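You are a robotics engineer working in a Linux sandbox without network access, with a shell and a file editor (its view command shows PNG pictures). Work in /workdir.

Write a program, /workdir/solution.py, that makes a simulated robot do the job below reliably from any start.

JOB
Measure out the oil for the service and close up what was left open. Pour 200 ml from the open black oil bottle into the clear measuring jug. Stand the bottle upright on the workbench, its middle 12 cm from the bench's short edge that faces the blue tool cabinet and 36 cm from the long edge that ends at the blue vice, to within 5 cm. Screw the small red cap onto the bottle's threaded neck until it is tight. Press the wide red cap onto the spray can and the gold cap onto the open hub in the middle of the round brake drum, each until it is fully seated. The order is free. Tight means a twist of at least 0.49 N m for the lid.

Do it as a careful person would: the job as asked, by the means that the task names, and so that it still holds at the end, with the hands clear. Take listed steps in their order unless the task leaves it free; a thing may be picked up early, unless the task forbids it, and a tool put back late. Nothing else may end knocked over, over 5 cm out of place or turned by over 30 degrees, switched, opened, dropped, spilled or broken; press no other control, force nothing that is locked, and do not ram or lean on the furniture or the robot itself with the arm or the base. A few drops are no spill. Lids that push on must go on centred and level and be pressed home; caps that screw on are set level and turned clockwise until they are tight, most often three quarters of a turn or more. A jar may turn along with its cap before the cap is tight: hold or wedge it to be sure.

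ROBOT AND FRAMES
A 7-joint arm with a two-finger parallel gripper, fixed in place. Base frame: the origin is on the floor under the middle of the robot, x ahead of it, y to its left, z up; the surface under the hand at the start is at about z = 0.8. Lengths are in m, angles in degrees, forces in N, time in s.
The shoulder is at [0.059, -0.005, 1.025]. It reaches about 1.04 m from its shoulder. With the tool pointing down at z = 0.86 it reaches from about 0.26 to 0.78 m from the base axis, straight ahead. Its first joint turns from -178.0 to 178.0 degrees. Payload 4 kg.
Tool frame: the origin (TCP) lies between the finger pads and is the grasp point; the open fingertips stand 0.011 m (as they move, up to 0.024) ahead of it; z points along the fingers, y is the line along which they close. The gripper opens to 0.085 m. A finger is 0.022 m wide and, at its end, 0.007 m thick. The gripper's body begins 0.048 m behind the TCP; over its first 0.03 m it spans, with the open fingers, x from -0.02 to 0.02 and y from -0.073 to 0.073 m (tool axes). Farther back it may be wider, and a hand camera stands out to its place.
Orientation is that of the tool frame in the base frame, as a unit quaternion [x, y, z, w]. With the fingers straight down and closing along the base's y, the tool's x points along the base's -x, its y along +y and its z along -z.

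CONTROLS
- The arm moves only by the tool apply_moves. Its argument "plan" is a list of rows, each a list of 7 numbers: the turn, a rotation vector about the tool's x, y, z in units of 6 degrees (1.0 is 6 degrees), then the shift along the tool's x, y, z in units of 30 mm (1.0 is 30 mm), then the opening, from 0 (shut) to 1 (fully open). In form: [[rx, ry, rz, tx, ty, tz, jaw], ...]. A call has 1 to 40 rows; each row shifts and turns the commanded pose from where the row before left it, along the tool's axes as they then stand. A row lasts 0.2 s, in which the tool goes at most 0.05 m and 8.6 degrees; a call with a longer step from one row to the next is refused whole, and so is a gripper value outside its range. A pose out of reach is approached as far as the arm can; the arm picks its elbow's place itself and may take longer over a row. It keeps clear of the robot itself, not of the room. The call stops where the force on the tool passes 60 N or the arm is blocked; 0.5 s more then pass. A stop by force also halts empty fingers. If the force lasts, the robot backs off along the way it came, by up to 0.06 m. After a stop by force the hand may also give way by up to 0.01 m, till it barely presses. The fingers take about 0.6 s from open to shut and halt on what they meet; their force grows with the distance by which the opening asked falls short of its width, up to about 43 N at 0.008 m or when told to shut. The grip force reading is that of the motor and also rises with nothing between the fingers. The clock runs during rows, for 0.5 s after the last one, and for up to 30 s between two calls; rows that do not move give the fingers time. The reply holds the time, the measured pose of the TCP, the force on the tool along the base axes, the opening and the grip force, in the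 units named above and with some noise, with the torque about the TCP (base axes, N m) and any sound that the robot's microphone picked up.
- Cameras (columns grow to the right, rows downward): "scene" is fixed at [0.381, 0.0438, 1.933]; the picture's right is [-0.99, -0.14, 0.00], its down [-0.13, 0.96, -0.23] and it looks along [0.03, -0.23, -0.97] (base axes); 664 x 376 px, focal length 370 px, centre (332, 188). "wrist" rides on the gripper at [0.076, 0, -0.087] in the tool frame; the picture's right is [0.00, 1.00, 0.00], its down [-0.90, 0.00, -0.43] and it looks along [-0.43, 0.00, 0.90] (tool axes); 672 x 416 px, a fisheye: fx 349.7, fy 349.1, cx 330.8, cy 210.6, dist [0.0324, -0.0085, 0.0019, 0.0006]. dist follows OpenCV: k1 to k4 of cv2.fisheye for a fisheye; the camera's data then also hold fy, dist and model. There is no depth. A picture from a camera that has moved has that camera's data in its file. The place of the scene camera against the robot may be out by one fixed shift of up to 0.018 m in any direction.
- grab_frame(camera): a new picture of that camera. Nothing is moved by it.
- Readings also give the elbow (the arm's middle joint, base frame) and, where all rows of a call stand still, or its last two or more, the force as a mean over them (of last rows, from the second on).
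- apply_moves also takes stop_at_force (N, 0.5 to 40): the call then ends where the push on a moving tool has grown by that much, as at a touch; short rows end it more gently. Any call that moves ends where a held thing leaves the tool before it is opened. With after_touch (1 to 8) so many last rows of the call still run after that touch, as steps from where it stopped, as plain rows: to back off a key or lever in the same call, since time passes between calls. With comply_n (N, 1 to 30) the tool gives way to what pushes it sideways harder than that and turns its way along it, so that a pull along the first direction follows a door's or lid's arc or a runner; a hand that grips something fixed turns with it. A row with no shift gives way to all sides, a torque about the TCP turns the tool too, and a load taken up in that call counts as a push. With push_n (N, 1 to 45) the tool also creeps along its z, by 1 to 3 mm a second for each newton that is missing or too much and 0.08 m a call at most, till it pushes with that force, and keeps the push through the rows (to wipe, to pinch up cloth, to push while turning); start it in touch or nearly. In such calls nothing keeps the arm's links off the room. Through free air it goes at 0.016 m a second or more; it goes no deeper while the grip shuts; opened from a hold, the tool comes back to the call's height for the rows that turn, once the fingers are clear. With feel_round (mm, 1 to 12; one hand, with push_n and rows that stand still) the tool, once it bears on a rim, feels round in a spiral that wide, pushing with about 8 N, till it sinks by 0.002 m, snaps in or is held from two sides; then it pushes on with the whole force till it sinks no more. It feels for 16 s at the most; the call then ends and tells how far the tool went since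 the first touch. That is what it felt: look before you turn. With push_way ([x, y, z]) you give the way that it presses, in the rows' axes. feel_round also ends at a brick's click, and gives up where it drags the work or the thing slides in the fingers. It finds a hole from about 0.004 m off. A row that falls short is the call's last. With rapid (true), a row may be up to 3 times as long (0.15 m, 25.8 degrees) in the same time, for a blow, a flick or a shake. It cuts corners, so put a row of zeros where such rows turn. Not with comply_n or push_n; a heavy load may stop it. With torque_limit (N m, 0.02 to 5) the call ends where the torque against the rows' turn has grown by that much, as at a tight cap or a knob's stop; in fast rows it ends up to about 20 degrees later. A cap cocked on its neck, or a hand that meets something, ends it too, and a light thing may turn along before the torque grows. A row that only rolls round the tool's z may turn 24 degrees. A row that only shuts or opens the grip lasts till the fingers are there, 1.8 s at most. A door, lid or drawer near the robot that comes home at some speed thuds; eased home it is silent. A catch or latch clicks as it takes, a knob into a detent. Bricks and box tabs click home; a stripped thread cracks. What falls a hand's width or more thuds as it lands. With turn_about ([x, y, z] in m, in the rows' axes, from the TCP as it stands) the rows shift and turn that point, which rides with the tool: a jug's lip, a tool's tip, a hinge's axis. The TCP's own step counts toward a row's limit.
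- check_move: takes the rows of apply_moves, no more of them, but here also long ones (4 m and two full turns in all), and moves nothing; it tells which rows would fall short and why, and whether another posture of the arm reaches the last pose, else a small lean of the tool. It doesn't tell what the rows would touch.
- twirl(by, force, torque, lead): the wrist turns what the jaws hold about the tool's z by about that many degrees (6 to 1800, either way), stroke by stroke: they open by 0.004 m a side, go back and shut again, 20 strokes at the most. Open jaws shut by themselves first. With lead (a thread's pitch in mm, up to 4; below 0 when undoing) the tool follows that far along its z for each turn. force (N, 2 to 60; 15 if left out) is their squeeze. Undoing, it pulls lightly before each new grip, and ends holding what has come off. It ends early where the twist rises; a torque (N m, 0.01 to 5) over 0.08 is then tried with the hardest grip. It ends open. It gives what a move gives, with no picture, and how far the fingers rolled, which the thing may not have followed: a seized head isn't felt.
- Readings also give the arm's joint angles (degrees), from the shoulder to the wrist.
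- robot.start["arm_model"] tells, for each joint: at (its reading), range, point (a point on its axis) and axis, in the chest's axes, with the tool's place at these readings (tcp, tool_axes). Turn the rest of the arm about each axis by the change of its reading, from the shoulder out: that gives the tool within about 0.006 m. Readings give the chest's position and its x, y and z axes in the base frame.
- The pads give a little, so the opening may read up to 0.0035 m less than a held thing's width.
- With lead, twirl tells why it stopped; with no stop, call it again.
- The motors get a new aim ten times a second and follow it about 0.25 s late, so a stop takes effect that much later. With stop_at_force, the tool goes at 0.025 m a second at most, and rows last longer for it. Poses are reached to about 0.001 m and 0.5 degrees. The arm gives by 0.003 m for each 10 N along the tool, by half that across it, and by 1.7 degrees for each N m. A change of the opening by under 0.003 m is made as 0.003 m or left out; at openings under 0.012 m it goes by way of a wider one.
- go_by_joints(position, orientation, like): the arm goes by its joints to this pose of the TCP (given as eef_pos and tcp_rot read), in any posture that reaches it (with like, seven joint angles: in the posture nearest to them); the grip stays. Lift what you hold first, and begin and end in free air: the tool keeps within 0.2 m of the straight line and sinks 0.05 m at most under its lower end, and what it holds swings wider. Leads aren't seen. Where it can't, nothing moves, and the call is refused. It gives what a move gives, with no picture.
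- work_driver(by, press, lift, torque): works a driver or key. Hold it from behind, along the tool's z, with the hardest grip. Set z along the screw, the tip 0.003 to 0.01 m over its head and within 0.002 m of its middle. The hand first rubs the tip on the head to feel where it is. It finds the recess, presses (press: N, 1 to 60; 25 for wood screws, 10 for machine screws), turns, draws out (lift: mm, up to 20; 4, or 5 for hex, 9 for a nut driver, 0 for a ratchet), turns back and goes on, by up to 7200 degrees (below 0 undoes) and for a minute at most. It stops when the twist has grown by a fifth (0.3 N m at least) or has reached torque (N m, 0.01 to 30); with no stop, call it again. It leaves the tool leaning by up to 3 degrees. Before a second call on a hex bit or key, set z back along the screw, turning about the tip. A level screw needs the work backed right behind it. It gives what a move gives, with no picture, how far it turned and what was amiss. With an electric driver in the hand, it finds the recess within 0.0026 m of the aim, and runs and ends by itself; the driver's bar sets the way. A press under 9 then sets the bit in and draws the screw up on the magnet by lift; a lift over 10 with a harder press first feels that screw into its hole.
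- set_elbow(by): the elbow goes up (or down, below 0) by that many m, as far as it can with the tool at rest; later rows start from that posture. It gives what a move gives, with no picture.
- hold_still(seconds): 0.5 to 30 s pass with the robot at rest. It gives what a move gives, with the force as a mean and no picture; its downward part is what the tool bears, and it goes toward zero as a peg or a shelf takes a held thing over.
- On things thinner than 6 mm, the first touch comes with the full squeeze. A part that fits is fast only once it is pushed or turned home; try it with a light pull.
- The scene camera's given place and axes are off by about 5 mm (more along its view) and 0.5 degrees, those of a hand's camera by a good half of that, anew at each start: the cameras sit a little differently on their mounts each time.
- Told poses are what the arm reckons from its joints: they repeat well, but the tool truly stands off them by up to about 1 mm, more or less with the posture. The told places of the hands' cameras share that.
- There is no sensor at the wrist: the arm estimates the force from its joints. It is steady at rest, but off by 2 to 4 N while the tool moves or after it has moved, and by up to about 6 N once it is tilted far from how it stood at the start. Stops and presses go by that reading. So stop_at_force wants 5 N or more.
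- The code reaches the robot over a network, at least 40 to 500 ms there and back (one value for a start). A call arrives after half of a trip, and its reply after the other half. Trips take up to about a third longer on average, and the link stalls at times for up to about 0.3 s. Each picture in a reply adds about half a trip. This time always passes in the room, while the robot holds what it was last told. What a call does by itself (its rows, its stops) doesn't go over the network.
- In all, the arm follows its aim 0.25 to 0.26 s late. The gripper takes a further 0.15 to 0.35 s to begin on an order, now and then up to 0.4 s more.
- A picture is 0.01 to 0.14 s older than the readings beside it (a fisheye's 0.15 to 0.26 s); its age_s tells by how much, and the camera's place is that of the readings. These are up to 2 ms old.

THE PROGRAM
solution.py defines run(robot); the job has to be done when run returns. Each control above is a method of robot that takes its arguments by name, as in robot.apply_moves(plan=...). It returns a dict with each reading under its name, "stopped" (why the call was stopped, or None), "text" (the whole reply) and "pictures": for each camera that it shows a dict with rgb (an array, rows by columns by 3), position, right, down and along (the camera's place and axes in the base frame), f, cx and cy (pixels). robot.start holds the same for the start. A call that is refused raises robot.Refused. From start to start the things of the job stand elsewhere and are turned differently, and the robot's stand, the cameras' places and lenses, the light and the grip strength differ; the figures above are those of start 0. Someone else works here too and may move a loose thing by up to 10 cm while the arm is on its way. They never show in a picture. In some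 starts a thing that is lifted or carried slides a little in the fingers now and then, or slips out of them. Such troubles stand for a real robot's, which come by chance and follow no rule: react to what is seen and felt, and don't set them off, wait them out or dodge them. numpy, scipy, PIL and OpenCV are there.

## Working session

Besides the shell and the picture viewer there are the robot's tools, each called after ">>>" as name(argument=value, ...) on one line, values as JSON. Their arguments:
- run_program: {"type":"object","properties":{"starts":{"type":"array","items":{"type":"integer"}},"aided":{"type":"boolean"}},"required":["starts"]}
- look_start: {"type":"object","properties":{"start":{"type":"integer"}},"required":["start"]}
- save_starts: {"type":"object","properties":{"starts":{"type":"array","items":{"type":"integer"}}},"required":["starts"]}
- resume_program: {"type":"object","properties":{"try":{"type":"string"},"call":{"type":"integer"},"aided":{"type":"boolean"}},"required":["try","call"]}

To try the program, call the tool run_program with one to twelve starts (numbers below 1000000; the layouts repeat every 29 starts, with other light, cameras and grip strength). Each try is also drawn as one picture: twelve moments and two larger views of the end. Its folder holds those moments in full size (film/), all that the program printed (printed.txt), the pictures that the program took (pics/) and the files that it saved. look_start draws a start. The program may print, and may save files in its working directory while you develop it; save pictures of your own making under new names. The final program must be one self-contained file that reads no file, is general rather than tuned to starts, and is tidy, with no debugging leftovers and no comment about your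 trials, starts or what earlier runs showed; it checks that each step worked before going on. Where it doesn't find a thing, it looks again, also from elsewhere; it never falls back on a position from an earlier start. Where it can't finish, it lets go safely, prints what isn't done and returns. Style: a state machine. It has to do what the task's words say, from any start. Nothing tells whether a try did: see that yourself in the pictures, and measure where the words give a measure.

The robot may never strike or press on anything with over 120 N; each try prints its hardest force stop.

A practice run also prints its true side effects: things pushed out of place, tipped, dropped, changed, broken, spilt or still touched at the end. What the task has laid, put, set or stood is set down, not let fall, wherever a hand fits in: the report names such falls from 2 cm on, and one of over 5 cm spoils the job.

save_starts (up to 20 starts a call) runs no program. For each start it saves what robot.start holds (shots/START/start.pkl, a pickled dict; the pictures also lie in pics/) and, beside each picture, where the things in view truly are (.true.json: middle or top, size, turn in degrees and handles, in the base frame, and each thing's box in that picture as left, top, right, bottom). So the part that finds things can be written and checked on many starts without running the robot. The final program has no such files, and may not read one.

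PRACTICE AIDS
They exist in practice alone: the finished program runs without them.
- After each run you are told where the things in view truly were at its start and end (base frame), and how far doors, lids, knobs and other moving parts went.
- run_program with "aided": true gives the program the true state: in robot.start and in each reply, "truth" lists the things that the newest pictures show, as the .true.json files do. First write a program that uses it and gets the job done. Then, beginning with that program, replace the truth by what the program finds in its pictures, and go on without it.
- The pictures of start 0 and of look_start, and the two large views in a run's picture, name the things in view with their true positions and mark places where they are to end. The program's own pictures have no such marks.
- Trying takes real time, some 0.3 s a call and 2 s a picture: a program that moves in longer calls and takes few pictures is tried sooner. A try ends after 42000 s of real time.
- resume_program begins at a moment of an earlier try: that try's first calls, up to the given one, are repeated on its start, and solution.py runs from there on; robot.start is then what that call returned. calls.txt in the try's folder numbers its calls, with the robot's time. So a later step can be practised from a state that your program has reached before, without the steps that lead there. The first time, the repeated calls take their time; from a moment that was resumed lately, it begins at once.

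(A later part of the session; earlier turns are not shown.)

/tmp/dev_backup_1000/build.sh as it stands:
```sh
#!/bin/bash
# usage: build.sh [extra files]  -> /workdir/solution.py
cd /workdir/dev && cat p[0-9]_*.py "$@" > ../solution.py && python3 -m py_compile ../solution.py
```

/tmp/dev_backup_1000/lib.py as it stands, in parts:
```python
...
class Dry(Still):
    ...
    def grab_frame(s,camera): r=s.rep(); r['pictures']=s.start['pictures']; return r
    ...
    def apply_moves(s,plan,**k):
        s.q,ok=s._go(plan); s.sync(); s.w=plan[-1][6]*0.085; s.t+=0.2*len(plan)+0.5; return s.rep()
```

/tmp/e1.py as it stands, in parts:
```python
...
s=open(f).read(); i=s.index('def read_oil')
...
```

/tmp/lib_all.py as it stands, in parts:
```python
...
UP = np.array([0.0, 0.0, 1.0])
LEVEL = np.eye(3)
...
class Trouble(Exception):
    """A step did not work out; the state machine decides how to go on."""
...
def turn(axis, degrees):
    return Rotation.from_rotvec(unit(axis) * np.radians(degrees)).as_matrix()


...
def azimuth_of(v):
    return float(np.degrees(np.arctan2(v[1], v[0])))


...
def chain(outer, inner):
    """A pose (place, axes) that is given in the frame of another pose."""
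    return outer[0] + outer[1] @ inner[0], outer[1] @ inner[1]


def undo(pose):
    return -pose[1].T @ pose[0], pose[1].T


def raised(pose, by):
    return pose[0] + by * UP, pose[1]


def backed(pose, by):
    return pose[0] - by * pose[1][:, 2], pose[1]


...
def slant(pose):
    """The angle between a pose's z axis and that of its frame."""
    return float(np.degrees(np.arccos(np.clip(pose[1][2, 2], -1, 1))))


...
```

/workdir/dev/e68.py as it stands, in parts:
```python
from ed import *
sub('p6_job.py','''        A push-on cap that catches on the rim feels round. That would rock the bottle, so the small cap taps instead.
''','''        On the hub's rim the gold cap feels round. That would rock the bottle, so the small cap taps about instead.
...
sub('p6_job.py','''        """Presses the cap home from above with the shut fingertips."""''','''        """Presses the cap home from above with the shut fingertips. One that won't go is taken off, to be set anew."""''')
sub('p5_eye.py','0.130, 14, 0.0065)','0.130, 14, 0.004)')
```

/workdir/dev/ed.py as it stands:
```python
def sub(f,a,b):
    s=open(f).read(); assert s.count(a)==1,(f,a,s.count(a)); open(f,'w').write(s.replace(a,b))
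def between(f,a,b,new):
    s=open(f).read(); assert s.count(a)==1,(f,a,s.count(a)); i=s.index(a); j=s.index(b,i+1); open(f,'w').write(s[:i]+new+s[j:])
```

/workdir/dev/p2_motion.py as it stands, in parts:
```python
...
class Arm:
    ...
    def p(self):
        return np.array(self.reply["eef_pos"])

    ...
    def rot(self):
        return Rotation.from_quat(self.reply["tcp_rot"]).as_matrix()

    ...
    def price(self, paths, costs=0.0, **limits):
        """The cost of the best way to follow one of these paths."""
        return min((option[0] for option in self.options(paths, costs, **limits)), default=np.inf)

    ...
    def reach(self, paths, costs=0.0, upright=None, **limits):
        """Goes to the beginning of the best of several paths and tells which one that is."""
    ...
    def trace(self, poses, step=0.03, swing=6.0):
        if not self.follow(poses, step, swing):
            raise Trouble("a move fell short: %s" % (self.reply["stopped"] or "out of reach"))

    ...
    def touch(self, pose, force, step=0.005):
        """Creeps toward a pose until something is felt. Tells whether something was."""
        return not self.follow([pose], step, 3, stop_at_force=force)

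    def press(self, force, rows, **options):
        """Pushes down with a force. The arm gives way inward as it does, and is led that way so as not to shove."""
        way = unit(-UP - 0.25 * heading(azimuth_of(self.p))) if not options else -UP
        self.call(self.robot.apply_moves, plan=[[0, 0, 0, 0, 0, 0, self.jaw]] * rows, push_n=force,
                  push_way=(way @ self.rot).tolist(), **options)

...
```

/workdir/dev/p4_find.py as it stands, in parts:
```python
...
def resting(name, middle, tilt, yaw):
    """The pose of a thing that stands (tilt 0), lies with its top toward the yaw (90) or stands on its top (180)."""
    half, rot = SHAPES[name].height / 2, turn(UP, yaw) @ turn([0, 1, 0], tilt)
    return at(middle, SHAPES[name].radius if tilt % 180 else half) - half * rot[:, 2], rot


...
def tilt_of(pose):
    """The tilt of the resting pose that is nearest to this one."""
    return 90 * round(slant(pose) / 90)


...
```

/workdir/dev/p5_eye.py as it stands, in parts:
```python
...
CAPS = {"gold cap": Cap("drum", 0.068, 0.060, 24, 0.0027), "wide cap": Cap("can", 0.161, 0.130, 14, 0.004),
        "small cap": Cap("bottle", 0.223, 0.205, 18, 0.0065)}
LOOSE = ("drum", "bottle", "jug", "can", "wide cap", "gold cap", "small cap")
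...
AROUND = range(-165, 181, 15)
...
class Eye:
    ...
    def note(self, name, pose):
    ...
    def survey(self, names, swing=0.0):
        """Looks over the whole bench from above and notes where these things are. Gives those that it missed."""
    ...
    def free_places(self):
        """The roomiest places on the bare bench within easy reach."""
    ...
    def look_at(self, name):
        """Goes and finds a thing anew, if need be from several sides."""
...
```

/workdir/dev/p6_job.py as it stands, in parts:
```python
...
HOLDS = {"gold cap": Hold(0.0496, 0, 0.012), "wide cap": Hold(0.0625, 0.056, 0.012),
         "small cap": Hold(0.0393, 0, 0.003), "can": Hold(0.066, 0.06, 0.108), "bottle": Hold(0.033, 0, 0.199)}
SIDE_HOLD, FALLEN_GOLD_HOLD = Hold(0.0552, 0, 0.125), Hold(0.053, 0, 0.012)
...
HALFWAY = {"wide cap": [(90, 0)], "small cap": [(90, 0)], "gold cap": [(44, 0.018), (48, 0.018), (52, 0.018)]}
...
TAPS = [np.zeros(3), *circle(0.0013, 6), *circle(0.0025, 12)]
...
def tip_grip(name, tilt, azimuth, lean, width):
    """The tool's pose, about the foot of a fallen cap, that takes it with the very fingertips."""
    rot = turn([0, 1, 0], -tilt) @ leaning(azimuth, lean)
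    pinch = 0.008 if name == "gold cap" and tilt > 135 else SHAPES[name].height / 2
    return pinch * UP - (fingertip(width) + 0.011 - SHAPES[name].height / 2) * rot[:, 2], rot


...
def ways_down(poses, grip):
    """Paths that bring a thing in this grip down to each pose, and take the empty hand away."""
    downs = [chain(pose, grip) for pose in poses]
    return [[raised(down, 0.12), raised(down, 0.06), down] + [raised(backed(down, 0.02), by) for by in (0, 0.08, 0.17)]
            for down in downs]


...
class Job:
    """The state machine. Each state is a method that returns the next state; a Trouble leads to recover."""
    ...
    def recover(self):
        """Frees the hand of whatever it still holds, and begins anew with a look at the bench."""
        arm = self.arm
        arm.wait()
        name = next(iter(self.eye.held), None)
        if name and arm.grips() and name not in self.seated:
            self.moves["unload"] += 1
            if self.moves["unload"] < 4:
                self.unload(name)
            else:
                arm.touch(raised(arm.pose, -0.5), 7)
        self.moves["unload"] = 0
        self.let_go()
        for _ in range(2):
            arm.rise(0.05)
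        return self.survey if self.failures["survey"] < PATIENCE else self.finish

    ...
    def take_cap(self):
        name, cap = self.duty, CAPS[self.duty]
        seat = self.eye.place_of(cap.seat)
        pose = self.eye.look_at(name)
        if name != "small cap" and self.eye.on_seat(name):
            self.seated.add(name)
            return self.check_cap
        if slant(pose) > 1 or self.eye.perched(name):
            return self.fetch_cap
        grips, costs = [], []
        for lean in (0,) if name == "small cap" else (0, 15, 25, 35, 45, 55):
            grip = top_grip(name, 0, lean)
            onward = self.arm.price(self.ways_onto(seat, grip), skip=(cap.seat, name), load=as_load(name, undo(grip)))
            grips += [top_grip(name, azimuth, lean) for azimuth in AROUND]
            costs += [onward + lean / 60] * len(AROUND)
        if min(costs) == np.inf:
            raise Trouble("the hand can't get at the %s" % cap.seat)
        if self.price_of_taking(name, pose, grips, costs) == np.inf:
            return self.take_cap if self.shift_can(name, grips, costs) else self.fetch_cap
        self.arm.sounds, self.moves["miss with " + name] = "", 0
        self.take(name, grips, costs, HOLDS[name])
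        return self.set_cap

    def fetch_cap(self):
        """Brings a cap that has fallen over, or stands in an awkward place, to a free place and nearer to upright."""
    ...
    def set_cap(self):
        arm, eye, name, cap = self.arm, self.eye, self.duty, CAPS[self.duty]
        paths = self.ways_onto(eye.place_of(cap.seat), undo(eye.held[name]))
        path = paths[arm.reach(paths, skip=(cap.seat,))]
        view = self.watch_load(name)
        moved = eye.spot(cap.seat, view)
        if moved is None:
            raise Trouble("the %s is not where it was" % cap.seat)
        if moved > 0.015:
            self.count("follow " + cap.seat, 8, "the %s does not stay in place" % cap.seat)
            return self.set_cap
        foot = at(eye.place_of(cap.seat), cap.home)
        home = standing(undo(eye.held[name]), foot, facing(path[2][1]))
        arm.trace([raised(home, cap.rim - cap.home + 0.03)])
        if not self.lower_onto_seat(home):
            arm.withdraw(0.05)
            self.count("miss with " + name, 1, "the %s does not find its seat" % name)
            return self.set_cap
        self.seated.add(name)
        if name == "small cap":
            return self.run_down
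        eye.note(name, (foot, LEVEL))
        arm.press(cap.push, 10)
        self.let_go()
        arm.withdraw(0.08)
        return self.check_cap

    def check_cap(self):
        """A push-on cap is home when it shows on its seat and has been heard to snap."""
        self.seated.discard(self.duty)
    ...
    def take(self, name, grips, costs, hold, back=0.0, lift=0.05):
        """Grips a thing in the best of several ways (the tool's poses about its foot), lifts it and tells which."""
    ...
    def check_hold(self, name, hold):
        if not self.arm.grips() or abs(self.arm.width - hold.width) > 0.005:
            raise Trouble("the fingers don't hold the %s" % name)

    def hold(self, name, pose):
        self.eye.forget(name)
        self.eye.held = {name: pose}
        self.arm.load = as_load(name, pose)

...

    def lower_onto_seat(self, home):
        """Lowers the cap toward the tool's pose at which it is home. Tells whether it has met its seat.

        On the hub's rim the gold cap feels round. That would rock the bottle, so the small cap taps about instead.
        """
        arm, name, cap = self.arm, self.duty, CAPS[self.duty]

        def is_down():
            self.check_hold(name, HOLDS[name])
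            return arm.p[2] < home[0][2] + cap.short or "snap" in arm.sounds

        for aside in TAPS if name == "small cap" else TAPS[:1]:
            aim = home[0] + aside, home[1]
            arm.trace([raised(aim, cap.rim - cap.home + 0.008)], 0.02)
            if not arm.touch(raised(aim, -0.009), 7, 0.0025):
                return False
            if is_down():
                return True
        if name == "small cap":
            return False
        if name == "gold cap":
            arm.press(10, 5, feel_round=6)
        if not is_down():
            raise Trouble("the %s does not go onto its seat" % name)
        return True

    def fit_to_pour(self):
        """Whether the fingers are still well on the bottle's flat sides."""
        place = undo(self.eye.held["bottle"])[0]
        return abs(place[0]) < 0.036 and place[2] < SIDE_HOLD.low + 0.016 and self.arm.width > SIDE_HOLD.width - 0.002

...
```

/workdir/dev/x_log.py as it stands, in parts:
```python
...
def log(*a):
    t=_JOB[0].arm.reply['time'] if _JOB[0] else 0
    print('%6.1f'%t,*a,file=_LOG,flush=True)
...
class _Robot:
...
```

View /workdir/runs/056_start23/film.png

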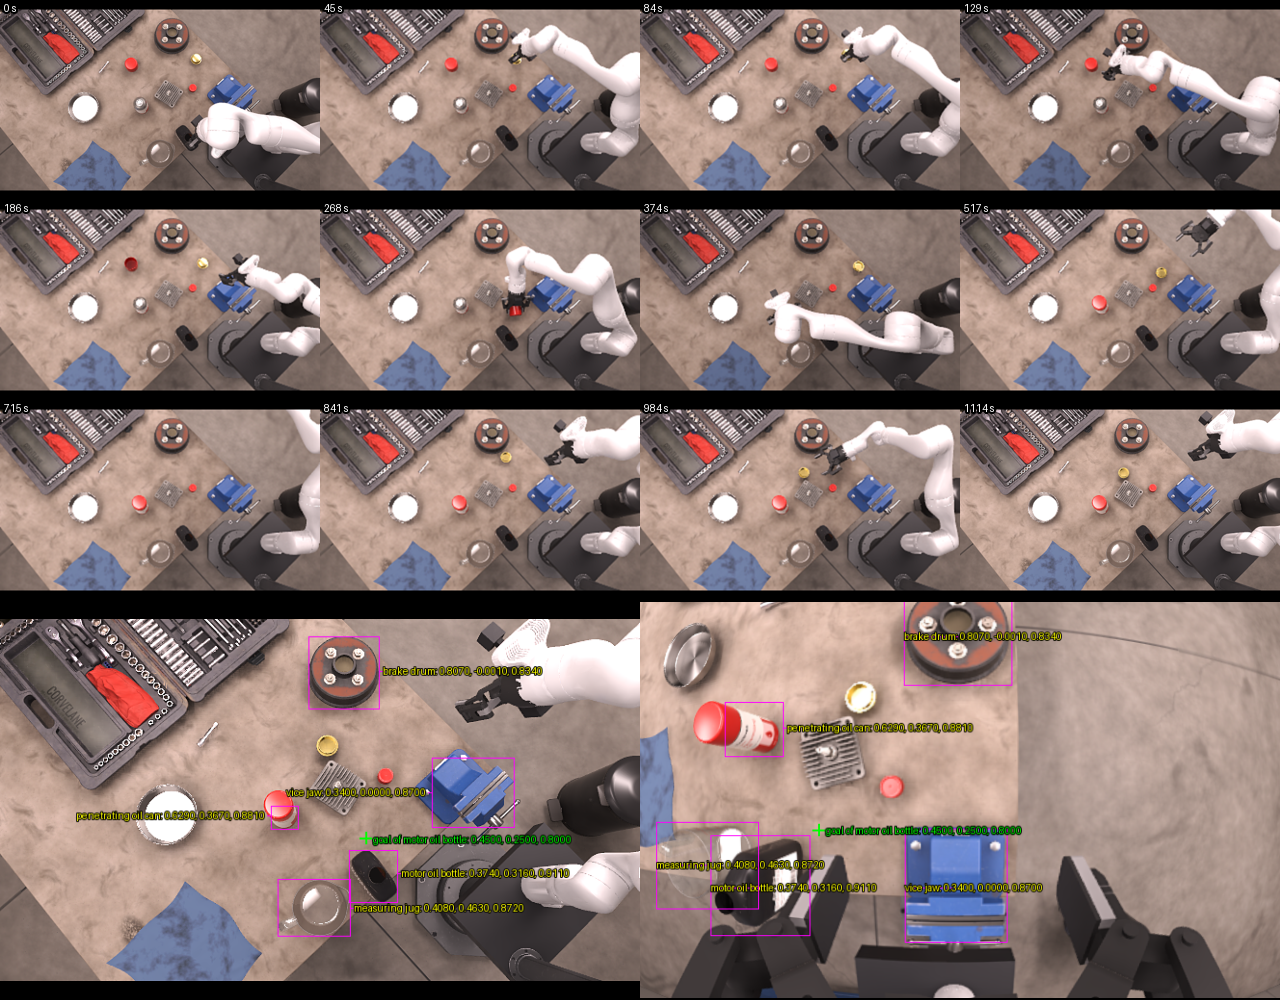

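```bash
cd /workdir; grep -l "spot gold cap.*tilt 180" runs/*/log.txt; for f in $(grep -l "spot gold cap.*tilt 180" runs/*/log.txt | grep -v 056_); do echo == $f; grep -E "gold" $f | grep -E "spot|take \[|set_down|TROUBLE" | cut -c1-150 | head -24; done | head -120; ls runs/056_start23/pics | wc -l; sed -n '237,253p' runs/056_start23/calls.txt | cut -c1-200
```

```text
runs/035_start8/log.txt
runs/042_start0/log.txt
runs/042_start2/log.txt
runs/042_start6/log.txt
runs/042_start8/log.txt
runs/043_start0/log.txt
runs/043_start8/log.txt
runs/056_start23/log.txt
== runs/035_start8/log.txt
  43.2   v07 spot gold cap moved 1.4 q [1.02 1.02 0.21 0.22 0.17] tilt 0 err [-0.1 -0.2] true tilt 0
  49.0   v08 spot gold cap moved 0.8 q [0.99 0.99 0.16 0.11 0.11] tilt 0 err [ 0.6 -0.7] true tilt 0
 757.0   v81 spot gold cap moved 1.5 q [0.99 0.99 0.77 0.23 0.31] tilt 0 err [0.1 0.1] true tilt 0
 764.8   v82 spot gold cap moved 0.9 q [0.98 0.98 0.28 0.15 0.14] tilt 0 err [0.5 0.9] true tilt 0
 772.3      take ['gold cap'] -> 42 w 0.0496 38.4 z 0.8861 lean 15
 816.9   v89 spot gold cap moved 0.7 q [1.06 1.06 0.8  0.19 0.23] tilt 0 [0.6532 0.184  0.8   ]
 822.9   v90 spot gold cap moved 3.9 q [1.28 1.28 0.13 0.06 0.08] tilt 180 [0.6497 0.1825 0.83  ]
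 829.0 TROUBLE the fingers don't hold the gold cap
== runs/042_start0/log.txt
  40.6   v07 spot gold cap moved 1.0 q [0.91 0.91 0.25 0.15 0.12] tilt 0 err [-0.8 -0.9] true tilt 0
  46.0   v08 spot gold cap moved 0.4 q [1.03 1.03 0.2  0.09 0.09] tilt 0 err [-0.8 -1.3] true tilt 0
  53.6      take ['gold cap'] -> 32 w 0.0496 41.6 z 0.8863 lean 15
  62.0      set_down ['gold cap'] ->  w 0.0853 0.2 z 0.8357 lean 15
  69.1   v09 spot gold cap moved 0.3 q [0.9  0.89 0.62 0.26 0.25] tilt 0 err [-0.8 -0.6] true tilt 0
  76.1   v10 spot gold cap moved 2.4 q [1.01 0.31 0.63 0.14 0.16] tilt 0 err [1.4 0.4] true tilt 0
  83.8      take ['gold cap', 0.0] -> 22 w 0.0556 43.1 z 0.8759 lean 45
 151.7   v18 spot gold cap moved 2.9 q [1.15 1.15 0.92 0.18 0.19] tilt 0 err [-0.1 -4.2] true tilt 180
 165.2   v19 spot gold cap moved None q [0.52 0.22 0.52 0.13 0.15] tilt 180 err [-0.1 -4.2] true tilt 180
 175.0   v20 spot gold cap moved 2.7 q [1.13 1.09 0.85 0.22 0.27] tilt 180 err [-0.9 -1.6] true tilt 180
 186.4   v21 spot gold cap moved None q [0.53 0.23 0.53 0.13 0.12] tilt 180 err [-0.9 -1.6] true tilt 180
 195.4   v22 spot gold cap moved 0.2 q [1.2  1.14 0.93 0.24 0.29] tilt 180 err [-0.8 -1.8] true tilt 180
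 206.8   v23 spot gold cap moved None q [0.52 0.23 0.52 0.08 0.14] tilt 180 err [-0.8 -1.8] true tilt 180
 216.6   v24 spot gold cap moved 0.2 q [1.14 1.12 0.87 0.24 0.25] tilt 180 err [-0.7 -1.8] true tilt 180
 227.2   v25 spot gold cap moved None q [0.53 0.23 0.53 0.11 0.13] tilt 180 err [-0.7 -1.8] true tilt 180
 236.2   v26 spot gold cap moved 0.1 q [1.16 1.1  0.88 0.25 0.26] tilt 180 err [-0.8 -1.7] true tilt 180
 236.2 TROUBLE the gold cap does not stay in place
 275.6   v33 spot gold cap moved 3.5 q [1.13 1.13 0.86 0.25 0.25] tilt 0 err [ 0.3 -4. ] true tilt 180
 288.3   v34 spot gold cap moved None q [0.52 0.21 0.52 0.13 0.14] tilt 180 err [ 0.3 -4. ] true tilt 180
 297.3   v35 spot gold cap moved 2.9 q [1.11 1.09 0.81 0.24 0.28] tilt 180 err [-0.6 -1.3] true tilt 180
 307.6   v36 spot gold cap moved None q [0.52 0.19 0.52 0.12 0.07] tilt 180 err [-0.6 -1.3] true tilt 180
 317.4   v37 spot gold cap moved 0.4 q [1.2  1.13 0.91 0.23 0.24] tilt 180 err [-1.  -1.5] true tilt 180
 328.6   v38 spot gold cap moved None q [0.54 0.21 0.54 0.12 0.13] tilt 180 err [-1.  -1.5] true tilt 180
 338.5   v39 spot gold cap moved 0.2 q [1.15 1.11 0.86 0.24 0.26] tilt 180 err [-0.8 -1.6] true tilt 180
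== runs/042_start2/log.txt
  46.4   v07 spot gold cap moved 0.7 q [0.88 0.88 0.25 0.21 0.12] tilt 0 err [-0.1  0.8] true tilt 0
  52.9   v08 spot gold cap moved 1.0 q [0.86 0.86 0.15 0.09 0.14] tilt 0 err [-0.1 -0.2] true tilt 0
  62.1      take ['gold cap'] -> 56 w 0.0496 37.3 z 0.8869 lean 25
 382.9   v48 spot gold cap moved 1.3 q [0.77 0.18 0.24 0.22 0.27] tilt 90 err [ 0.3 -1.1] true tilt 57
 397.5   v49 spot gold cap moved 1.2 q [0.87 0.25 0.29 0.26 0.24] tilt 90 err [-0.1  0.1] true tilt 57
 407.2      take ['gold cap'] -> 4 w 0.0559 37.7 z 0.9485 lean 20
 426.9   v50 spot gold cap moved 13.1 q [0.9  0.9  0.61 0.16 0.16] tilt 0 err [0.4 0.4] true tilt 0
 432.9   v51 spot gold cap moved 0.8 q [0.92 0.92 0.22 0.17 0.12] tilt 0 err [ 0.4 -0.4] true tilt 0
 442.2      take ['gold cap'] -> 52 w 0.0496 36.7 z 0.8861 lean 25
 899.4   v95 spot gold cap moved 1.8 q [0.88 0.22 0.3  0.2  0.15] tilt 180 err [-0.9  1.1] true tilt 0
 921.1   v96 spot gold cap moved None q [0.32 0.34 0.22 0.24 0.07] tilt 180 err [-0.9  1.1] true tilt 0
 934.3   v97 spot gold cap moved 0.8 q [1.04 0.21 0.25 0.17 0.21] tilt 180 err [-0.9  0.3] true tilt 0
 944.0   v98 spot gold cap moved None q [0.41 0.34 0.22 0.23 0.22] tilt 180 err [-0.9  0.3] true tilt 0
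 952.9   v99 spot gold cap moved 0.2 q [1.05 0.21 0.25 0.17 0.21] tilt 180 err [-0.6  0.3] true tilt 0
 962.7   v100 spot gold cap moved None q [0.34 0.32 0.03 0.21 0.21] tilt 180 err [-0.6  0.3] true tilt 0
 971.5   v101 spot gold cap moved 0.3 q [1.02 0.2  0.26 0.22 0.24] tilt 180 err [-0.7  0.1] true tilt 0
 981.3   v102 spot gold cap moved None q [0.43 0.24 0.21 0.19 0.23] tilt 180 err [-0.7  0.1] true tilt 0
 990.2   v103 spot gold cap moved 0.3 q [1.03 0.18 0.23 0.16 0.24] tilt 180 err [-1.  0.] true tilt 0
 990.2 TROUBLE the gold cap does not stay in place
1238.2   v127 spot gold cap moved 1.4 q [0.83 0.22 0.28 0.23 0.26] tilt 0 err [-0.4  0.9] true tilt 0
1241.8   v128 spot gold cap moved 0.5 q [0.86 0.23 0.27 0.19 0.23] tilt 0 err [-0.9  0.8] true tilt 0
1264.1   v129 spot gold cap moved 0.2 q [0.84 0.21 0.27 0.22 0.25] tilt 0 err [-1.  2.] true tilt 0
== runs/042_start6/log.txt
  43.9   v07 spot gold cap moved 0.6 q [0.97 0.97 0.15 0.21 0.18] tilt 0 err [-1.3  0.8] true tilt 0
  49.4   v08 spot gold cap moved 1.5 q [1.04 1.04 0.21 0.17 0.13] tilt 0 err [-0.6 -0.5] true tilt 0
  57.1      take ['gold cap'] -> 54 w 0.0495 29.4 z 0.8858 lean 25
 226.4   v30 spot gold cap moved 1.5 q [1.24 1.24 0.97 0.21 0.23] tilt 0 err [ 3.1 -1.1] true tilt 180
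 237.6   v31 spot gold cap moved 2.6 q [0.72 0.72 0.05 0.19 0.14] tilt 180 err [0.9 0.2] true tilt 180
 245.4      take ['gold cap'] -> 23 w 0.0561 30.3 z 0.8821 lean 52
 268.8   v32 spot gold cap moved 25.5 q [0.28 1.02 0.76 0.19 0.21] tilt 0 err [-1.9 -0.9] true tilt 0
 274.1   v33 spot gold cap moved 1.6 q [0.95 0.95 0.16 0.11 0.15] tilt 0 err [-0.4 -1.3] true tilt 0
 281.9      take ['gold cap'] -> 61 w 0.0495 31.1 z 0.886 lean 25
 290.3      set_down ['gold cap'] ->  w 0.0851 0.0 z 0.8352 lean 25
 296.6   v34 spot gold cap moved 1.2 q [1.05 1.06 0.82 0.2  0.21] tilt 0 err [-1.8 -0.9] true tilt 0
 307.7   v35 spot gold cap moved 0.2 q [0.83 0.83 0.45 0.13 0.14] tilt 0 err [-1.6 -0.9] true tilt 0
 315.8      take ['gold cap', 0.0] -> 3 w 0.0545 31.1 z 0.8771 lean 45
 530.9   v58 spot gold cap moved 2.6 q [1.14 1.14 0.88 0.17 0.29] tilt 0 err [ 2.1 -1.4] true tilt 180
 543.1   v59 spot gold cap moved 2.5 q [0.62 0.42 0.13 0.17 0.12] tilt 180 err [-0.2 -2. ] true tilt 180
 550.9      take ['gold cap'] -> 8 w 0.0561 30.8 z 0.883 lean 52
 573.8   v60 spot gold cap moved 62.8 q [0.05 1.02 1.01 0.2  0.4 ] tilt 0 err [ 3.4 -1.4] true tilt 180
 579.6   v61 spot gold cap moved 4.0 q [1.19 1.19 0.14 0.11 0.19] tilt 180 err [-0.3  0.2] true tilt 180
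 587.6      take ['gold cap'] -> 412 w 0.0561 30.8 z 0.8783 lean 68
 616.8   v62 spot gold cap moved 19.5 q [1.   1.   0.67 0.19 0.22] tilt 0 err [-0.5  0.9] true tilt 0
 622.0   v63 spot gold cap moved 1.1 q [1.04 1.04 0.22 0.13 0.2 ] tilt 0 err [-0.  -0.1] true tilt 0
 629.9      take ['gold cap'] -> 54 w 0.0495 29.7 z 0.8865 lean 25
 651.8   v65 spot gold cap moved 1.3 q [1.   0.25 0.31 0.32 0.37] tilt 0 err [-2.5 -0.2] true tilt 0
== runs/042_start8/log.txt
 274.7   v54 spot gold cap moved 1.2 q [1.02 1.02 0.2  0.21 0.17] tilt 0 err [-0.2 -0.2] true tilt 0
 280.2   v55 spot gold cap moved 0.5 q [0.99 0.99 0.09 0.16 0.11] tilt 0 err [ 0.3 -0.4] true tilt 0
 287.9 TROUBLE the fingers don't hold the gold cap
 616.5   v122 spot gold cap moved 1.2 q [0.98 0.98 0.73 0.17 0.29] tilt 0 err [-0.3 -0. ] true tilt 0
 621.7   v123 spot gold cap moved 0.7 q [0.98 0.98 0.16 0.09 0.07] tilt 0 err [ 0.4 -0.3] true tilt 0
 628.8      take ['gold cap'] -> 36 w 0.0496 39.0 z 0.8857 lean 15
1192.2   v235 spot gold cap moved 1.0 q [0.92 0.92 0.78 0.22 0.27] tilt 0 err [3.1 0.5] true tilt 180
1202.8   v236 spot gold cap moved 2.8 q [0.8  0.8  0.14 0.12 0.24] tilt 180 err [ 0.5 -0.5] true tilt 180
1210.3      take ['gold cap'] -> 23 w 0.056 38.4 z 0.8821 lean 52
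1231.0   v237 spot gold cap moved 56.8 q [0.06 0.76 0.78 0.19 0.27] tilt 90 err [-7.6 -9.5] true tilt 167
1249.8   v238 spot gold cap moved None q [0.38 0.54 0.22 0.21 0.13] tilt 90 err [-7.6 -9.5] true tilt 167
1261.9   v239 spot gold cap moved 2.8 q [0.79 0.79 0.79 0.23 0.29] tilt 90 err [-7.4 -6.3] true tilt 167
1273.9   v240 spot gold cap moved None q [0.48 0.53 0.24 0.26 0.27] tilt 90 err [-7.4 -6.3] true tilt 167
1286.5   v241 spot gold cap moved 0.6 q [0.78 0.77 0.78 0.17 0.29] tilt 90 err [-6.8 -7.5] true tilt 167
1297.5   v242 spot gold cap moved None q [0.46 0.54 0.25 0.17 0.24] tilt 90 err [-6.8 -7.5] true tilt 167
1305.1   v243 spot gold cap moved 5.4 q [0.74 0.88 0.78 0.18 0.24] tilt 0 err [-0.7 -0.1] true tilt 167
1630.5   v310 spot gold cap moved 2.0 q [0.82 0.82 0.78 0.22 0.26] tilt 0 [0.4961 0.2147 0.8   ]
1642.7   v311 spot gold cap moved 2.6 q [0.66 0.66 0.12 0.09 0.13] tilt 180 [0.4946 0.2125 0.83  ]
1650.2      take ['gold cap'] -> 18 w 0.056 9.6 z 0.8822 lean 52
1675.2   v312 spot gold cap moved 65.8 q [0.13 0.77 0.82 0.27 0.38] tilt 90 err [-7.6 -6.5] true tilt 178
1689.0   v313 spot gold cap moved 9.7 q [0.87 0.87 0.14 0.16 0.37] tilt 90 err [ 0.5 -1. ] true tilt 178
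1691.6   v314 spot gold cap moved 0.8 q [0.9  0.9  0.09 0.1  0.14] tilt 90 err [ 1.2 -1.1] true tilt 178
1698.4 TROUBLE the fingers don't hold the gold cap
1705.3 TROUBLE the gold cap does not come to stand
== runs/043_start0/log.txt
  40.4   v07 spot gold cap moved 0.3 q [0.89 0.89 0.16 0.23 0.12] tilt 0 err [-0.1 -0.8] true tilt 0
  46.6   v08 spot gold cap moved 0.6 q [0.99 0.99 0.2  0.09 0.09] tilt 0 err [-0.6 -1.1] true tilt 0
  53.7      take ['gold cap'] -> 32 w 0.0496 42.7 z 0.885 lean 15
  61.9      set_down ['gold cap'] ->  w 0.0853 0.1 z 0.8345 lean 15
  69.0   v09 spot gold cap moved 0.6 q [0.89 0.88 0.25 0.14 0.16] tilt 0 err [-0.7 -0.6] true tilt 0
  69.0   v09 spot gold cap moved 0.3 q [0.88 0.88 0.25 0.14 0.16] tilt 0 err [-0.7 -1. ] true tilt 0
  75.9   v10 spot gold cap moved 1.4 q [1.18 1.18 1.01 0.16 0.2 ] tilt 0 err [ 0.3 -0. ] true tilt 0
  83.7      take ['gold cap', 0.0] -> 22 w 0.0556 42.2 z 0.8763 lean 45
 153.6   v18 spot gold cap moved 3.7 q [1.1  1.1  0.24 0.15 0.13] tilt 0 [ 0.1952 -0.5443  0.8   ]
 153.6   v18 spot gold cap moved 3.5 q [1.2  1.2  0.14 0.23 0.14] tilt 180 [ 0.194 -0.541  0.83 ]
 167.9   v19 spot gold cap moved 0.8 q [0.71 0.32 0.71 0.14 0.16] tilt 180 [ 0.1947 -0.5414  0.83  ]
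 175.6      take ['gold cap'] -> 7 w 0.056 42.6 z 0.8828 lean 52
 204.2   v22 spot gold cap moved 28.7 q [0.18 0.88 0.37 0.15 0.37] tilt 0 err [ 0.1 -0.9] true tilt 0
206
237 445.6 s apply_moves
238 447.5 s apply_moves
239 450.3 s go_by_joints
240 452.3 s go_by_joints
241 454.6 s go_by_joints
242 457.4 s go_by_joints
243 459.9 s go_by_joints
244 462.4 s go_by_joints
245 464.2 s apply_moves
246 465.4 s hold_still
247 466.6 s apply_moves
248 469.5 s apply_moves
249 471.8 s go_by_joints
250 473.9 s go_by_joints
251 476.1 s go_by_joints
252 478.3 s go_by_joints
253 479.4 s hold_still
```

```bash
cd /workdir; cat > solution.py <<'EOF'
import numpy as np
from scipy.spatial.transform import Rotation
from PIL import Image
def run(robot):
    def show(tag):
        r=robot.grab_frame(camera='wrist'); Image.fromarray(r['pictures']['wrist']['rgb']).save('my_%s.png'%tag)
        T=[t for t in r.get('truth',[]) if t['name']=='grease cap']
        r2=robot.grab_frame(camera='scene'); T+=[t for t in r2.get('truth',[]) if t['name']=='grease cap']
        R=Rotation.from_quat(r['tcp_rot']).as_matrix()
        print(tag,r['eef_pos'],'z',R[:,2].round(2),'x',R[:,0].round(2),r['gripper_width'],[(t['centre'],t['tilt'],t['yaw']) for t in T])
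    show('a')
    robot.apply_moves(plan=[[0,0,0,0,0,0,1]])
    show('b')
EOF
```

```text
(no output)
```

>>> resume_program(try="056_start23", call=246, aided=true)

```text
start 23: the program crashed; ended at 464 s after 2 calls; force stops 0; side effects: brake drum/cap tipped; brake drum/cap is still touched; picture: runs/057_start23/film.png
truly, at the start (base frame, m): motor oil bottle middle [0.374, 0.316, 0.911], turned 173.0 degrees; measuring jug middle [0.408, 0.463, 0.872], turned 75.0 degrees; workbench top top [0.65, 0.43, 0.8], turned 180.0 degrees; penetrating oil can middle [0.63, 0.366, 0.881], turned -18.0 degrees; brake drum middle [0.807, -0.001, 0.834], turned 135.0 degrees; spark plug middle [0.59, 0.22, 0.843], turned -166.0 degrees; vice jaw middle [0.34, 0.0, 0.87], slid to -0.0 (shut 0.0, open 0.08); lid middle [0.53, 0.11, 0.811], turned 180.0 degrees; mower cylinder head middle [0.59, 0.22, 0.818], turned -166.0 degrees; vice screw bar middle [0.265, 0.0, 0.846], turned to -0.0 degrees (shut 0.0, open 200.0)
truly, at the end (base frame, m): motor oil bottle middle [0.374, 0.316, 0.911], turned 173.0 degrees; measuring jug middle [0.408, 0.463, 0.872], turned 75.0 degrees; workbench top top [0.65, 0.43, 0.8], turned 180.0 degrees; penetrating oil can middle [0.629, 0.367, 0.881], turned -20.0 degrees; brake drum middle [0.807, -0.001, 0.834], turned 135.0 degrees; grease cap middle [0.616, 0.03, 0.847], turned 46.0 degrees; lid middle [0.53, 0.11, 0.811], turned 180.0 degrees; wheel nut middle [0.757, -0.002, 0.856], turned 135.0 degrees; wheel nut middle [0.807, 0.049, 0.856], turned 135.0 degrees; spark plug middle [0.59, 0.22, 0.843], turned -166.0 degrees; wheel nut middle [0.807, -0.051, 0.856], turned 135.0 degrees; mower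 cylinder head middle [0.59, 0.22, 0.818], turned -166.0 degrees; wheel nut middle [0.857, -0.001, 0.856], turned 135.0 degrees; vice jaw middle [0.34, 0.0, 0.87], slid to -0.0 (shut 0.0, open 0.08); vice screw bar middle [0.265, 0.0, 0.846], turned to -0.0 degrees (shut 0.0, open 200.0); lid middle [0.629, 0.367, 0.953], turned 85.0 degrees
truly, parts that move: vice jaw slides from 0 (shut) to 80 (open) mm: -0 at the start, -0 to -0 on the way, -0 at the end; vice screw bar turns from 0 (shut) to 200 (open) degrees: -0 at the start, -0 to -0 on the way, -0 at the end; first side latch turns from 0 (shut) to 80 (open) degrees: 55 at the start, 55 to 55 on the way, 55 at the end
Traceback (most recent call last):
  File "solution.py", line 11, in run
    show('a')
    ~~~~^^^^^
  File "solution.py", line 9, in show
    R=Rotation.from_quat(r['tcp_rot']).as_matrix()
                         ~^^^^^^^^^^^
KeyError: 'tcp_rot'
```

```bash
cd /workdir; cat > solution.py <<'EOF'
import numpy as np
from scipy.spatial.transform import Rotation
from PIL import Image
def run(robot):
    def show(tag,r):
        Image.fromarray(robot.grab_frame(camera='wrist')['pictures']['wrist']['rgb']).save('my_%s.png'%tag)
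        T=[t for t in r.get('truth',[]) if t['name']=='grease cap']
        R=Rotation.from_quat(r['tcp_rot']).as_matrix()
        print(tag,r['eef_pos'],'z',R[:,2].round(2),'x',R[:,0].round(2),r['gripper_width'],[(t['centre'],t['tilt'],t['yaw']) for t in T])
    show('a',robot.apply_moves(plan=[[0,0,0,0,0,0,0]]))
    show('b',robot.apply_moves(plan=[[0,0,0,0,0,0,1]]))
EOF
```

```text
(no output)
```

>>> resume_program(try="056_start23", call=246, aided=true)

```text
start 23: the program ran to its end; ended at 466 s after 4 calls; force stops 0; side effects: brake drum/cap tipped; picture: runs/058_start23/film.png
truly, at the start (base frame, m): motor oil bottle middle [0.374, 0.316, 0.911], turned 173.0 degrees; measuring jug middle [0.408, 0.463, 0.872], turned 75.0 degrees; workbench top top [0.65, 0.43, 0.8], turned 180.0 degrees; penetrating oil can middle [0.63, 0.366, 0.881], turned -18.0 degrees; brake drum middle [0.807, -0.001, 0.834], turned 135.0 degrees; spark plug middle [0.59, 0.22, 0.843], turned -166.0 degrees; vice jaw middle [0.34, 0.0, 0.87], slid to -0.0 (shut 0.0, open 0.08); lid middle [0.53, 0.11, 0.811], turned 180.0 degrees; mower cylinder head middle [0.59, 0.22, 0.818], turned -166.0 degrees; vice screw bar middle [0.265, 0.0, 0.846], turned to -0.0 degrees (shut 0.0, open 200.0)
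truly, at the end (base frame, m): motor oil bottle middle [0.374, 0.316, 0.911], turned 173.0 degrees; measuring jug middle [0.408, 0.463, 0.872], turned 75.0 degrees; workbench top top [0.65, 0.43, 0.8], turned 180.0 degrees; penetrating oil can middle [0.629, 0.367, 0.881], turned -20.0 degrees; brake drum middle [0.807, -0.001, 0.834], turned 135.0 degrees; grease cap middle [0.634, 0.069, 0.817], turned -97.0 degrees; lid middle [0.53, 0.11, 0.811], turned 180.0 degrees; wheel nut middle [0.757, -0.002, 0.856], turned 135.0 degrees; wheel nut middle [0.807, 0.049, 0.856], turned 135.0 degrees; spark plug middle [0.59, 0.22, 0.843], turned -166.0 degrees; wheel nut middle [0.807, -0.051, 0.856], turned 135.0 degrees; mower cylinder head middle [0.59, 0.22, 0.818], turned -166.0 degrees; wheel nut middle [0.857, -0.001, 0.856], turned 135.0 degrees; vice jaw middle [0.34, 0.0, 0.87], slid to -0.0 (shut 0.0, open 0.08); vice screw bar middle [0.265, 0.0, 0.846], turned to -0.0 degrees (shut 0.0, open 200.0); lid middle [0.629, 0.367, 0.953], turned 85.0 degrees
truly, parts that move: vice jaw slides from 0 (shut) to 80 (open) mm: -0 at the start, -0 to -0 on the way, -0 at the end; vice screw bar turns from 0 (shut) to 200 (open) degrees: -0 at the start, -0 to -0 on the way, -0 at the end
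a [0.6061, 0.0111, 0.8467] z [ 0.44  0.86 -0.25] x [0.11 0.22 0.97] 0.0561 [([0.616, 0.03, 0.847], 56, 46.0)]
b [0.6061, 0.0111, 0.8467] z [ 0.44  0.86 -0.24] x [0.11 0.21 0.97] 0.0851 [([0.634, 0.069, 0.82], 177, -98.0)]
```

```bash
cd /workdir; python3 -c "
from PIL import Image
a=[Image.open('runs/058_start23/my_%s.png'%t) for t in 'ab']
im=Image.new('RGB',(1344,416)); im.paste(a[0],(0,0)); im.paste(a[1],(672,0)); im.save('dev/v.png')"; grep -n "gold" dev/p3_view.py dev/p4_find.py | head -20; sed -n '/^def resting/,/^def /p;/^def settled/,/^def /p;/^def fingertip/,/^def /p' dev/p[34]_*.py
```

```text
dev/p3_view.py:124:            "gold": ramp(yellow - red, 0.08, 0.22) * ramp(light, -0.7, -0.4),
dev/p4_find.py:65:    "gold cap": Shape(
dev/p4_find.py:68:        [("gold", 0.012, 0, 0.028, 1.5), ("gold", 0.012, 0.04, 0.05, -1.5), ("edge", 0.012, 0.026, 0.031, 0.5)],
dev/p4_find.py:69:        "gold"),
dev/p4_find.py:114:TOP_RIMS = {"gold cap": ring(0.022, 0.0272), "wide cap": ring(0.03, 0.0445), "small cap": ring(0.019, 0.0205)}
def fingertip(width):
    """How far the fingertips stand ahead of the TCP at this opening."""
    return 0.0247 - 0.057 * (1 - np.sqrt(1 - ((width / 2 - 0.0053) / 0.057) ** 2))


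def sample(image, uv):
def resting(name, middle, tilt, yaw):
    """The pose of a thing that stands (tilt 0), lies with its top toward the yaw (90) or stands on its top (180)."""
    half, rot = SHAPES[name].height / 2, turn(UP, yaw) @ turn([0, 1, 0], tilt)
    return at(middle, SHAPES[name].radius if tilt % 180 else half) - half * rot[:, 2], rot


def middle_of(name, pose):
def settled(name, pose):
    """The resting pose on the bench that is nearest to this one."""
    middle, tilt = resting(name, middle_of(name, pose), tilt_of(pose), 0), tilt_of(pose)
    rot = turn(np.cross(UP, pose[1][:, 2]) + 1e-12, tilt - slant(pose)) @ pose[1]
    return middle_of(name, middle) - SHAPES[name].height / 2 * rot[:, 2], rot


class Chart:
    """Views laid over one another on level planes, where what lies at a plane's height comes out sharp."""

    def __init__(self, views, centre, half):
        self.views, self.grid = views, Grid(centre, half, 0.003)
        self.pixels = {}

    def layer(self, kind, height):
        """The sum of a map over the views, and the number of views that see each cell."""
        if height not in self.pixels:
            points = self.grid.points(height)
            self.pixels[height] = [view.pixel(points).astype(np.float32) for view in self.views]
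        total = count = 0
        for view, uv in zip(self.views, self.pixels[height]):
            free = cv2.erode(sample(view.free, uv), np.ones((3, 3)))
            if kind == "edge":
                total = total + edge_map(sample(view.colours, uv)) * free[..., None]
            else:
                total = total + sample(view.maps[kind], uv) * free
            count = count + free
        return total, count

    def response(self, cues):
        score = 0
        for kind, height, inner, outer, weight in cues:
            offsets = Grid((0, 0), outer, self.grid.cell).points(0)
            radius, angle = np.hypot(offsets[..., 0], offsets[..., 1]), np.arctan2(offsets[..., 1], offsets[..., 0])
            kernel = np.float32((radius >= inner) & (radius <= outer))
            kernel /= kernel.sum()
            total, count = self.layer(kind, height)
            if kind == "edge":
                total = sum(cv2.filter2D(total[..., k], -1, kernel * wave(2 * angle))
                            for k, wave in enumerate((np.cos, np.sin)))
            else:
                total = cv2.filter2D(total, -1, kernel)
            seen = np.maximum(cv2.filter2D(count, -1, kernel), min(1.5, len(self.views) * 0.7))
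            score = score + weight * total / seen
        return score

    def candidates(self, shape, allowed, count=4):
        """The likeliest places of a thing, with their scores."""
        xy = self.grid.points(0)[..., :2]
        score = np.where(allowed(xy), self.response(shape.cues), -9)
        for _ in range(count):
            place, value = self.grid.peak(score)
            score[np.linalg.norm(xy - place, axis=-1) < 0.045] = -9
            yield place, value


def fit(shape, views, pose, spread, rounds=5, frame=LEVEL):
```

View /workdir/dev/v.png

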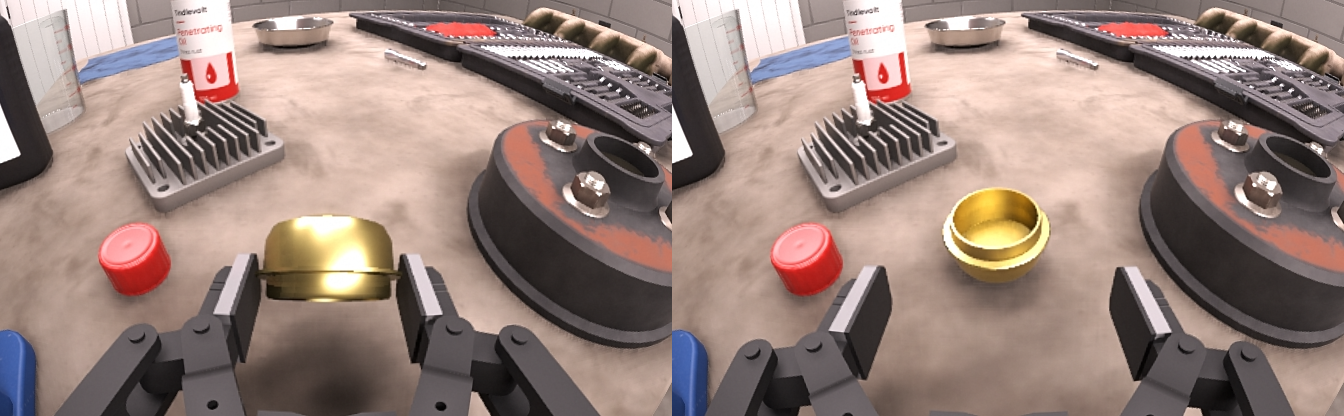

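```bash
cd /workdir/dev; export OMP_NUM_THREADS=1; cat > e69.py <<'EOF'
from ed import *
between('p6_job.py','        self.seated.add(name)\n        if name == "small cap":\n            return self.run_down','        self.let_go()','''        if name == "small cap":
            self.seated.add(name)
            return self.run_down
        high = arm.p[2] > home[0][2] + cap.short
        arm.press(cap.push, 10)
        if high and "snap" not in arm.sounds:
            raise Trouble("the %s may be cocked" % name)
        self.seated.add(name)
        eye.note(name, (foot, LEVEL))
''')
between('p6_job.py','    def lower_onto_seat(self, home):','    def fit_to_pour(self):','''    def lower_onto_seat(self, home):
        """Lowers the cap toward the tool's pose at which it is home. Tells whether it has gone over its seat.

        On the hub's rim the gold cap feels round. That would rock the bottle, so the small cap taps about instead.
        """
        arm, name, cap = self.arm, self.duty, CAPS[self.duty]
        for aside in TAPS if name == "small cap" else TAPS[:1]:
            aim = home[0] + aside, home[1]
            arm.trace([raised(aim, cap.rim - cap.home + 0.008)], 0.02)
            if not arm.touch(raised(aim, -0.009), 7, 0.0025):
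                return False
            if name == "gold cap" and arm.p[2] > home[0][2] + cap.short and "snap" not in arm.sounds:
                arm.press(10, 5, feel_round=6)
            self.check_hold(name, HOLDS[name])
            if arm.p[2] < home[0][2] + cap.short + 0.003 or "snap" in arm.sounds:
                return True
        return False

''')
sub('p5_eye.py','0.205, 18, 0.0065)','0.205, 18, 0.004)')
EOF
python3 e69.py
cat > exp21.py <<'EOF'
def run(robot):
    job=_JOB[0]=Job(_Robot(robot)); arm,eye=job.arm,job.eye
    st=int(os.getcwd().split('start')[-1]); name='gold cap'; job.survey(); job.duty=name; eye.handled.add(name)
    PAR=[(40,0.030),(44,0.024),(34,0.042),(38,0.036)]; k=st
    def invert():
        pose=eye.things[name]; hold=FALLEN_GOLD_HOLD
        ch=[(place,yaw) for place in eye.free_places() for yaw in AROUND[1::2]]
        poses=[raised(resting(name,place,115,azimuth_of(-place)+yaw),0.02) for place,yaw in ch]
        grips,costs,plain=[],[],[]
        for az,lean in product((0,180),(-52,-45,55,68)):
            grip=tip_grip(name,0,az,lean,hold.width); onward=arm.price(ways_down(poses,grip),skip=(name,'bench'))
            for spin in AROUND: grips.append(chain((np.zeros(3),turn(UP,spin)),grip)); costs.append(onward); plain.append(grip)
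        job.hold(name,undo(plain[job.take(name,grips,costs,hold)]))
        i=arm.reach(ways_down(poses,undo(eye.held[name])),skip=('bench',),laden=range(3)); path=ways_down([poses[i]],undo(eye.held[name]))[0]
        arm.trace([path[2]],0.02); eye.note(name,resting(name,poses[i][0],180,0)); job.let_go(); arm.trace([backed(arm.pose,0.02),path[-1]],0.02)
    lg=job.let_go
    def let_go():
        t=(_TRUTH[0] or {}).get(name); 
        if t: log('  EXP release tilt',t['tilt'],'z',t['centre'][2],'lean %.0f'%(180-slant(arm.pose)),'camera up',arm.rot[2,0]>0)
        lg()
    job.let_go=let_go
    while arm.reply['time']<800:
        try:
            job.moves.clear(); pose=eye.look_at(name)
            log('  EXP now',tilt_of(pose),'true',(_TRUTH[0].get(name) or {}).get('tilt'))
            if tilt_of(pose)==0: invert()
            else:
                k+=1; HALFWAY[name]=[PAR[k%4]]; log('  EXP flip',PAR[k%4]); job.fetch_cap()
        except Trouble as e:
            log('TROUBLE',e)
            try: job.recover(); job.survey(); job.duty=name
            except Trouble as e: log('TROUBLE',e)
    log('end: calls',job.robot.n,'real %.0f s'%(time.time()-_T0))
EOF
./build.sh x_log.py exp21.py
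```

```text
(no output)
```

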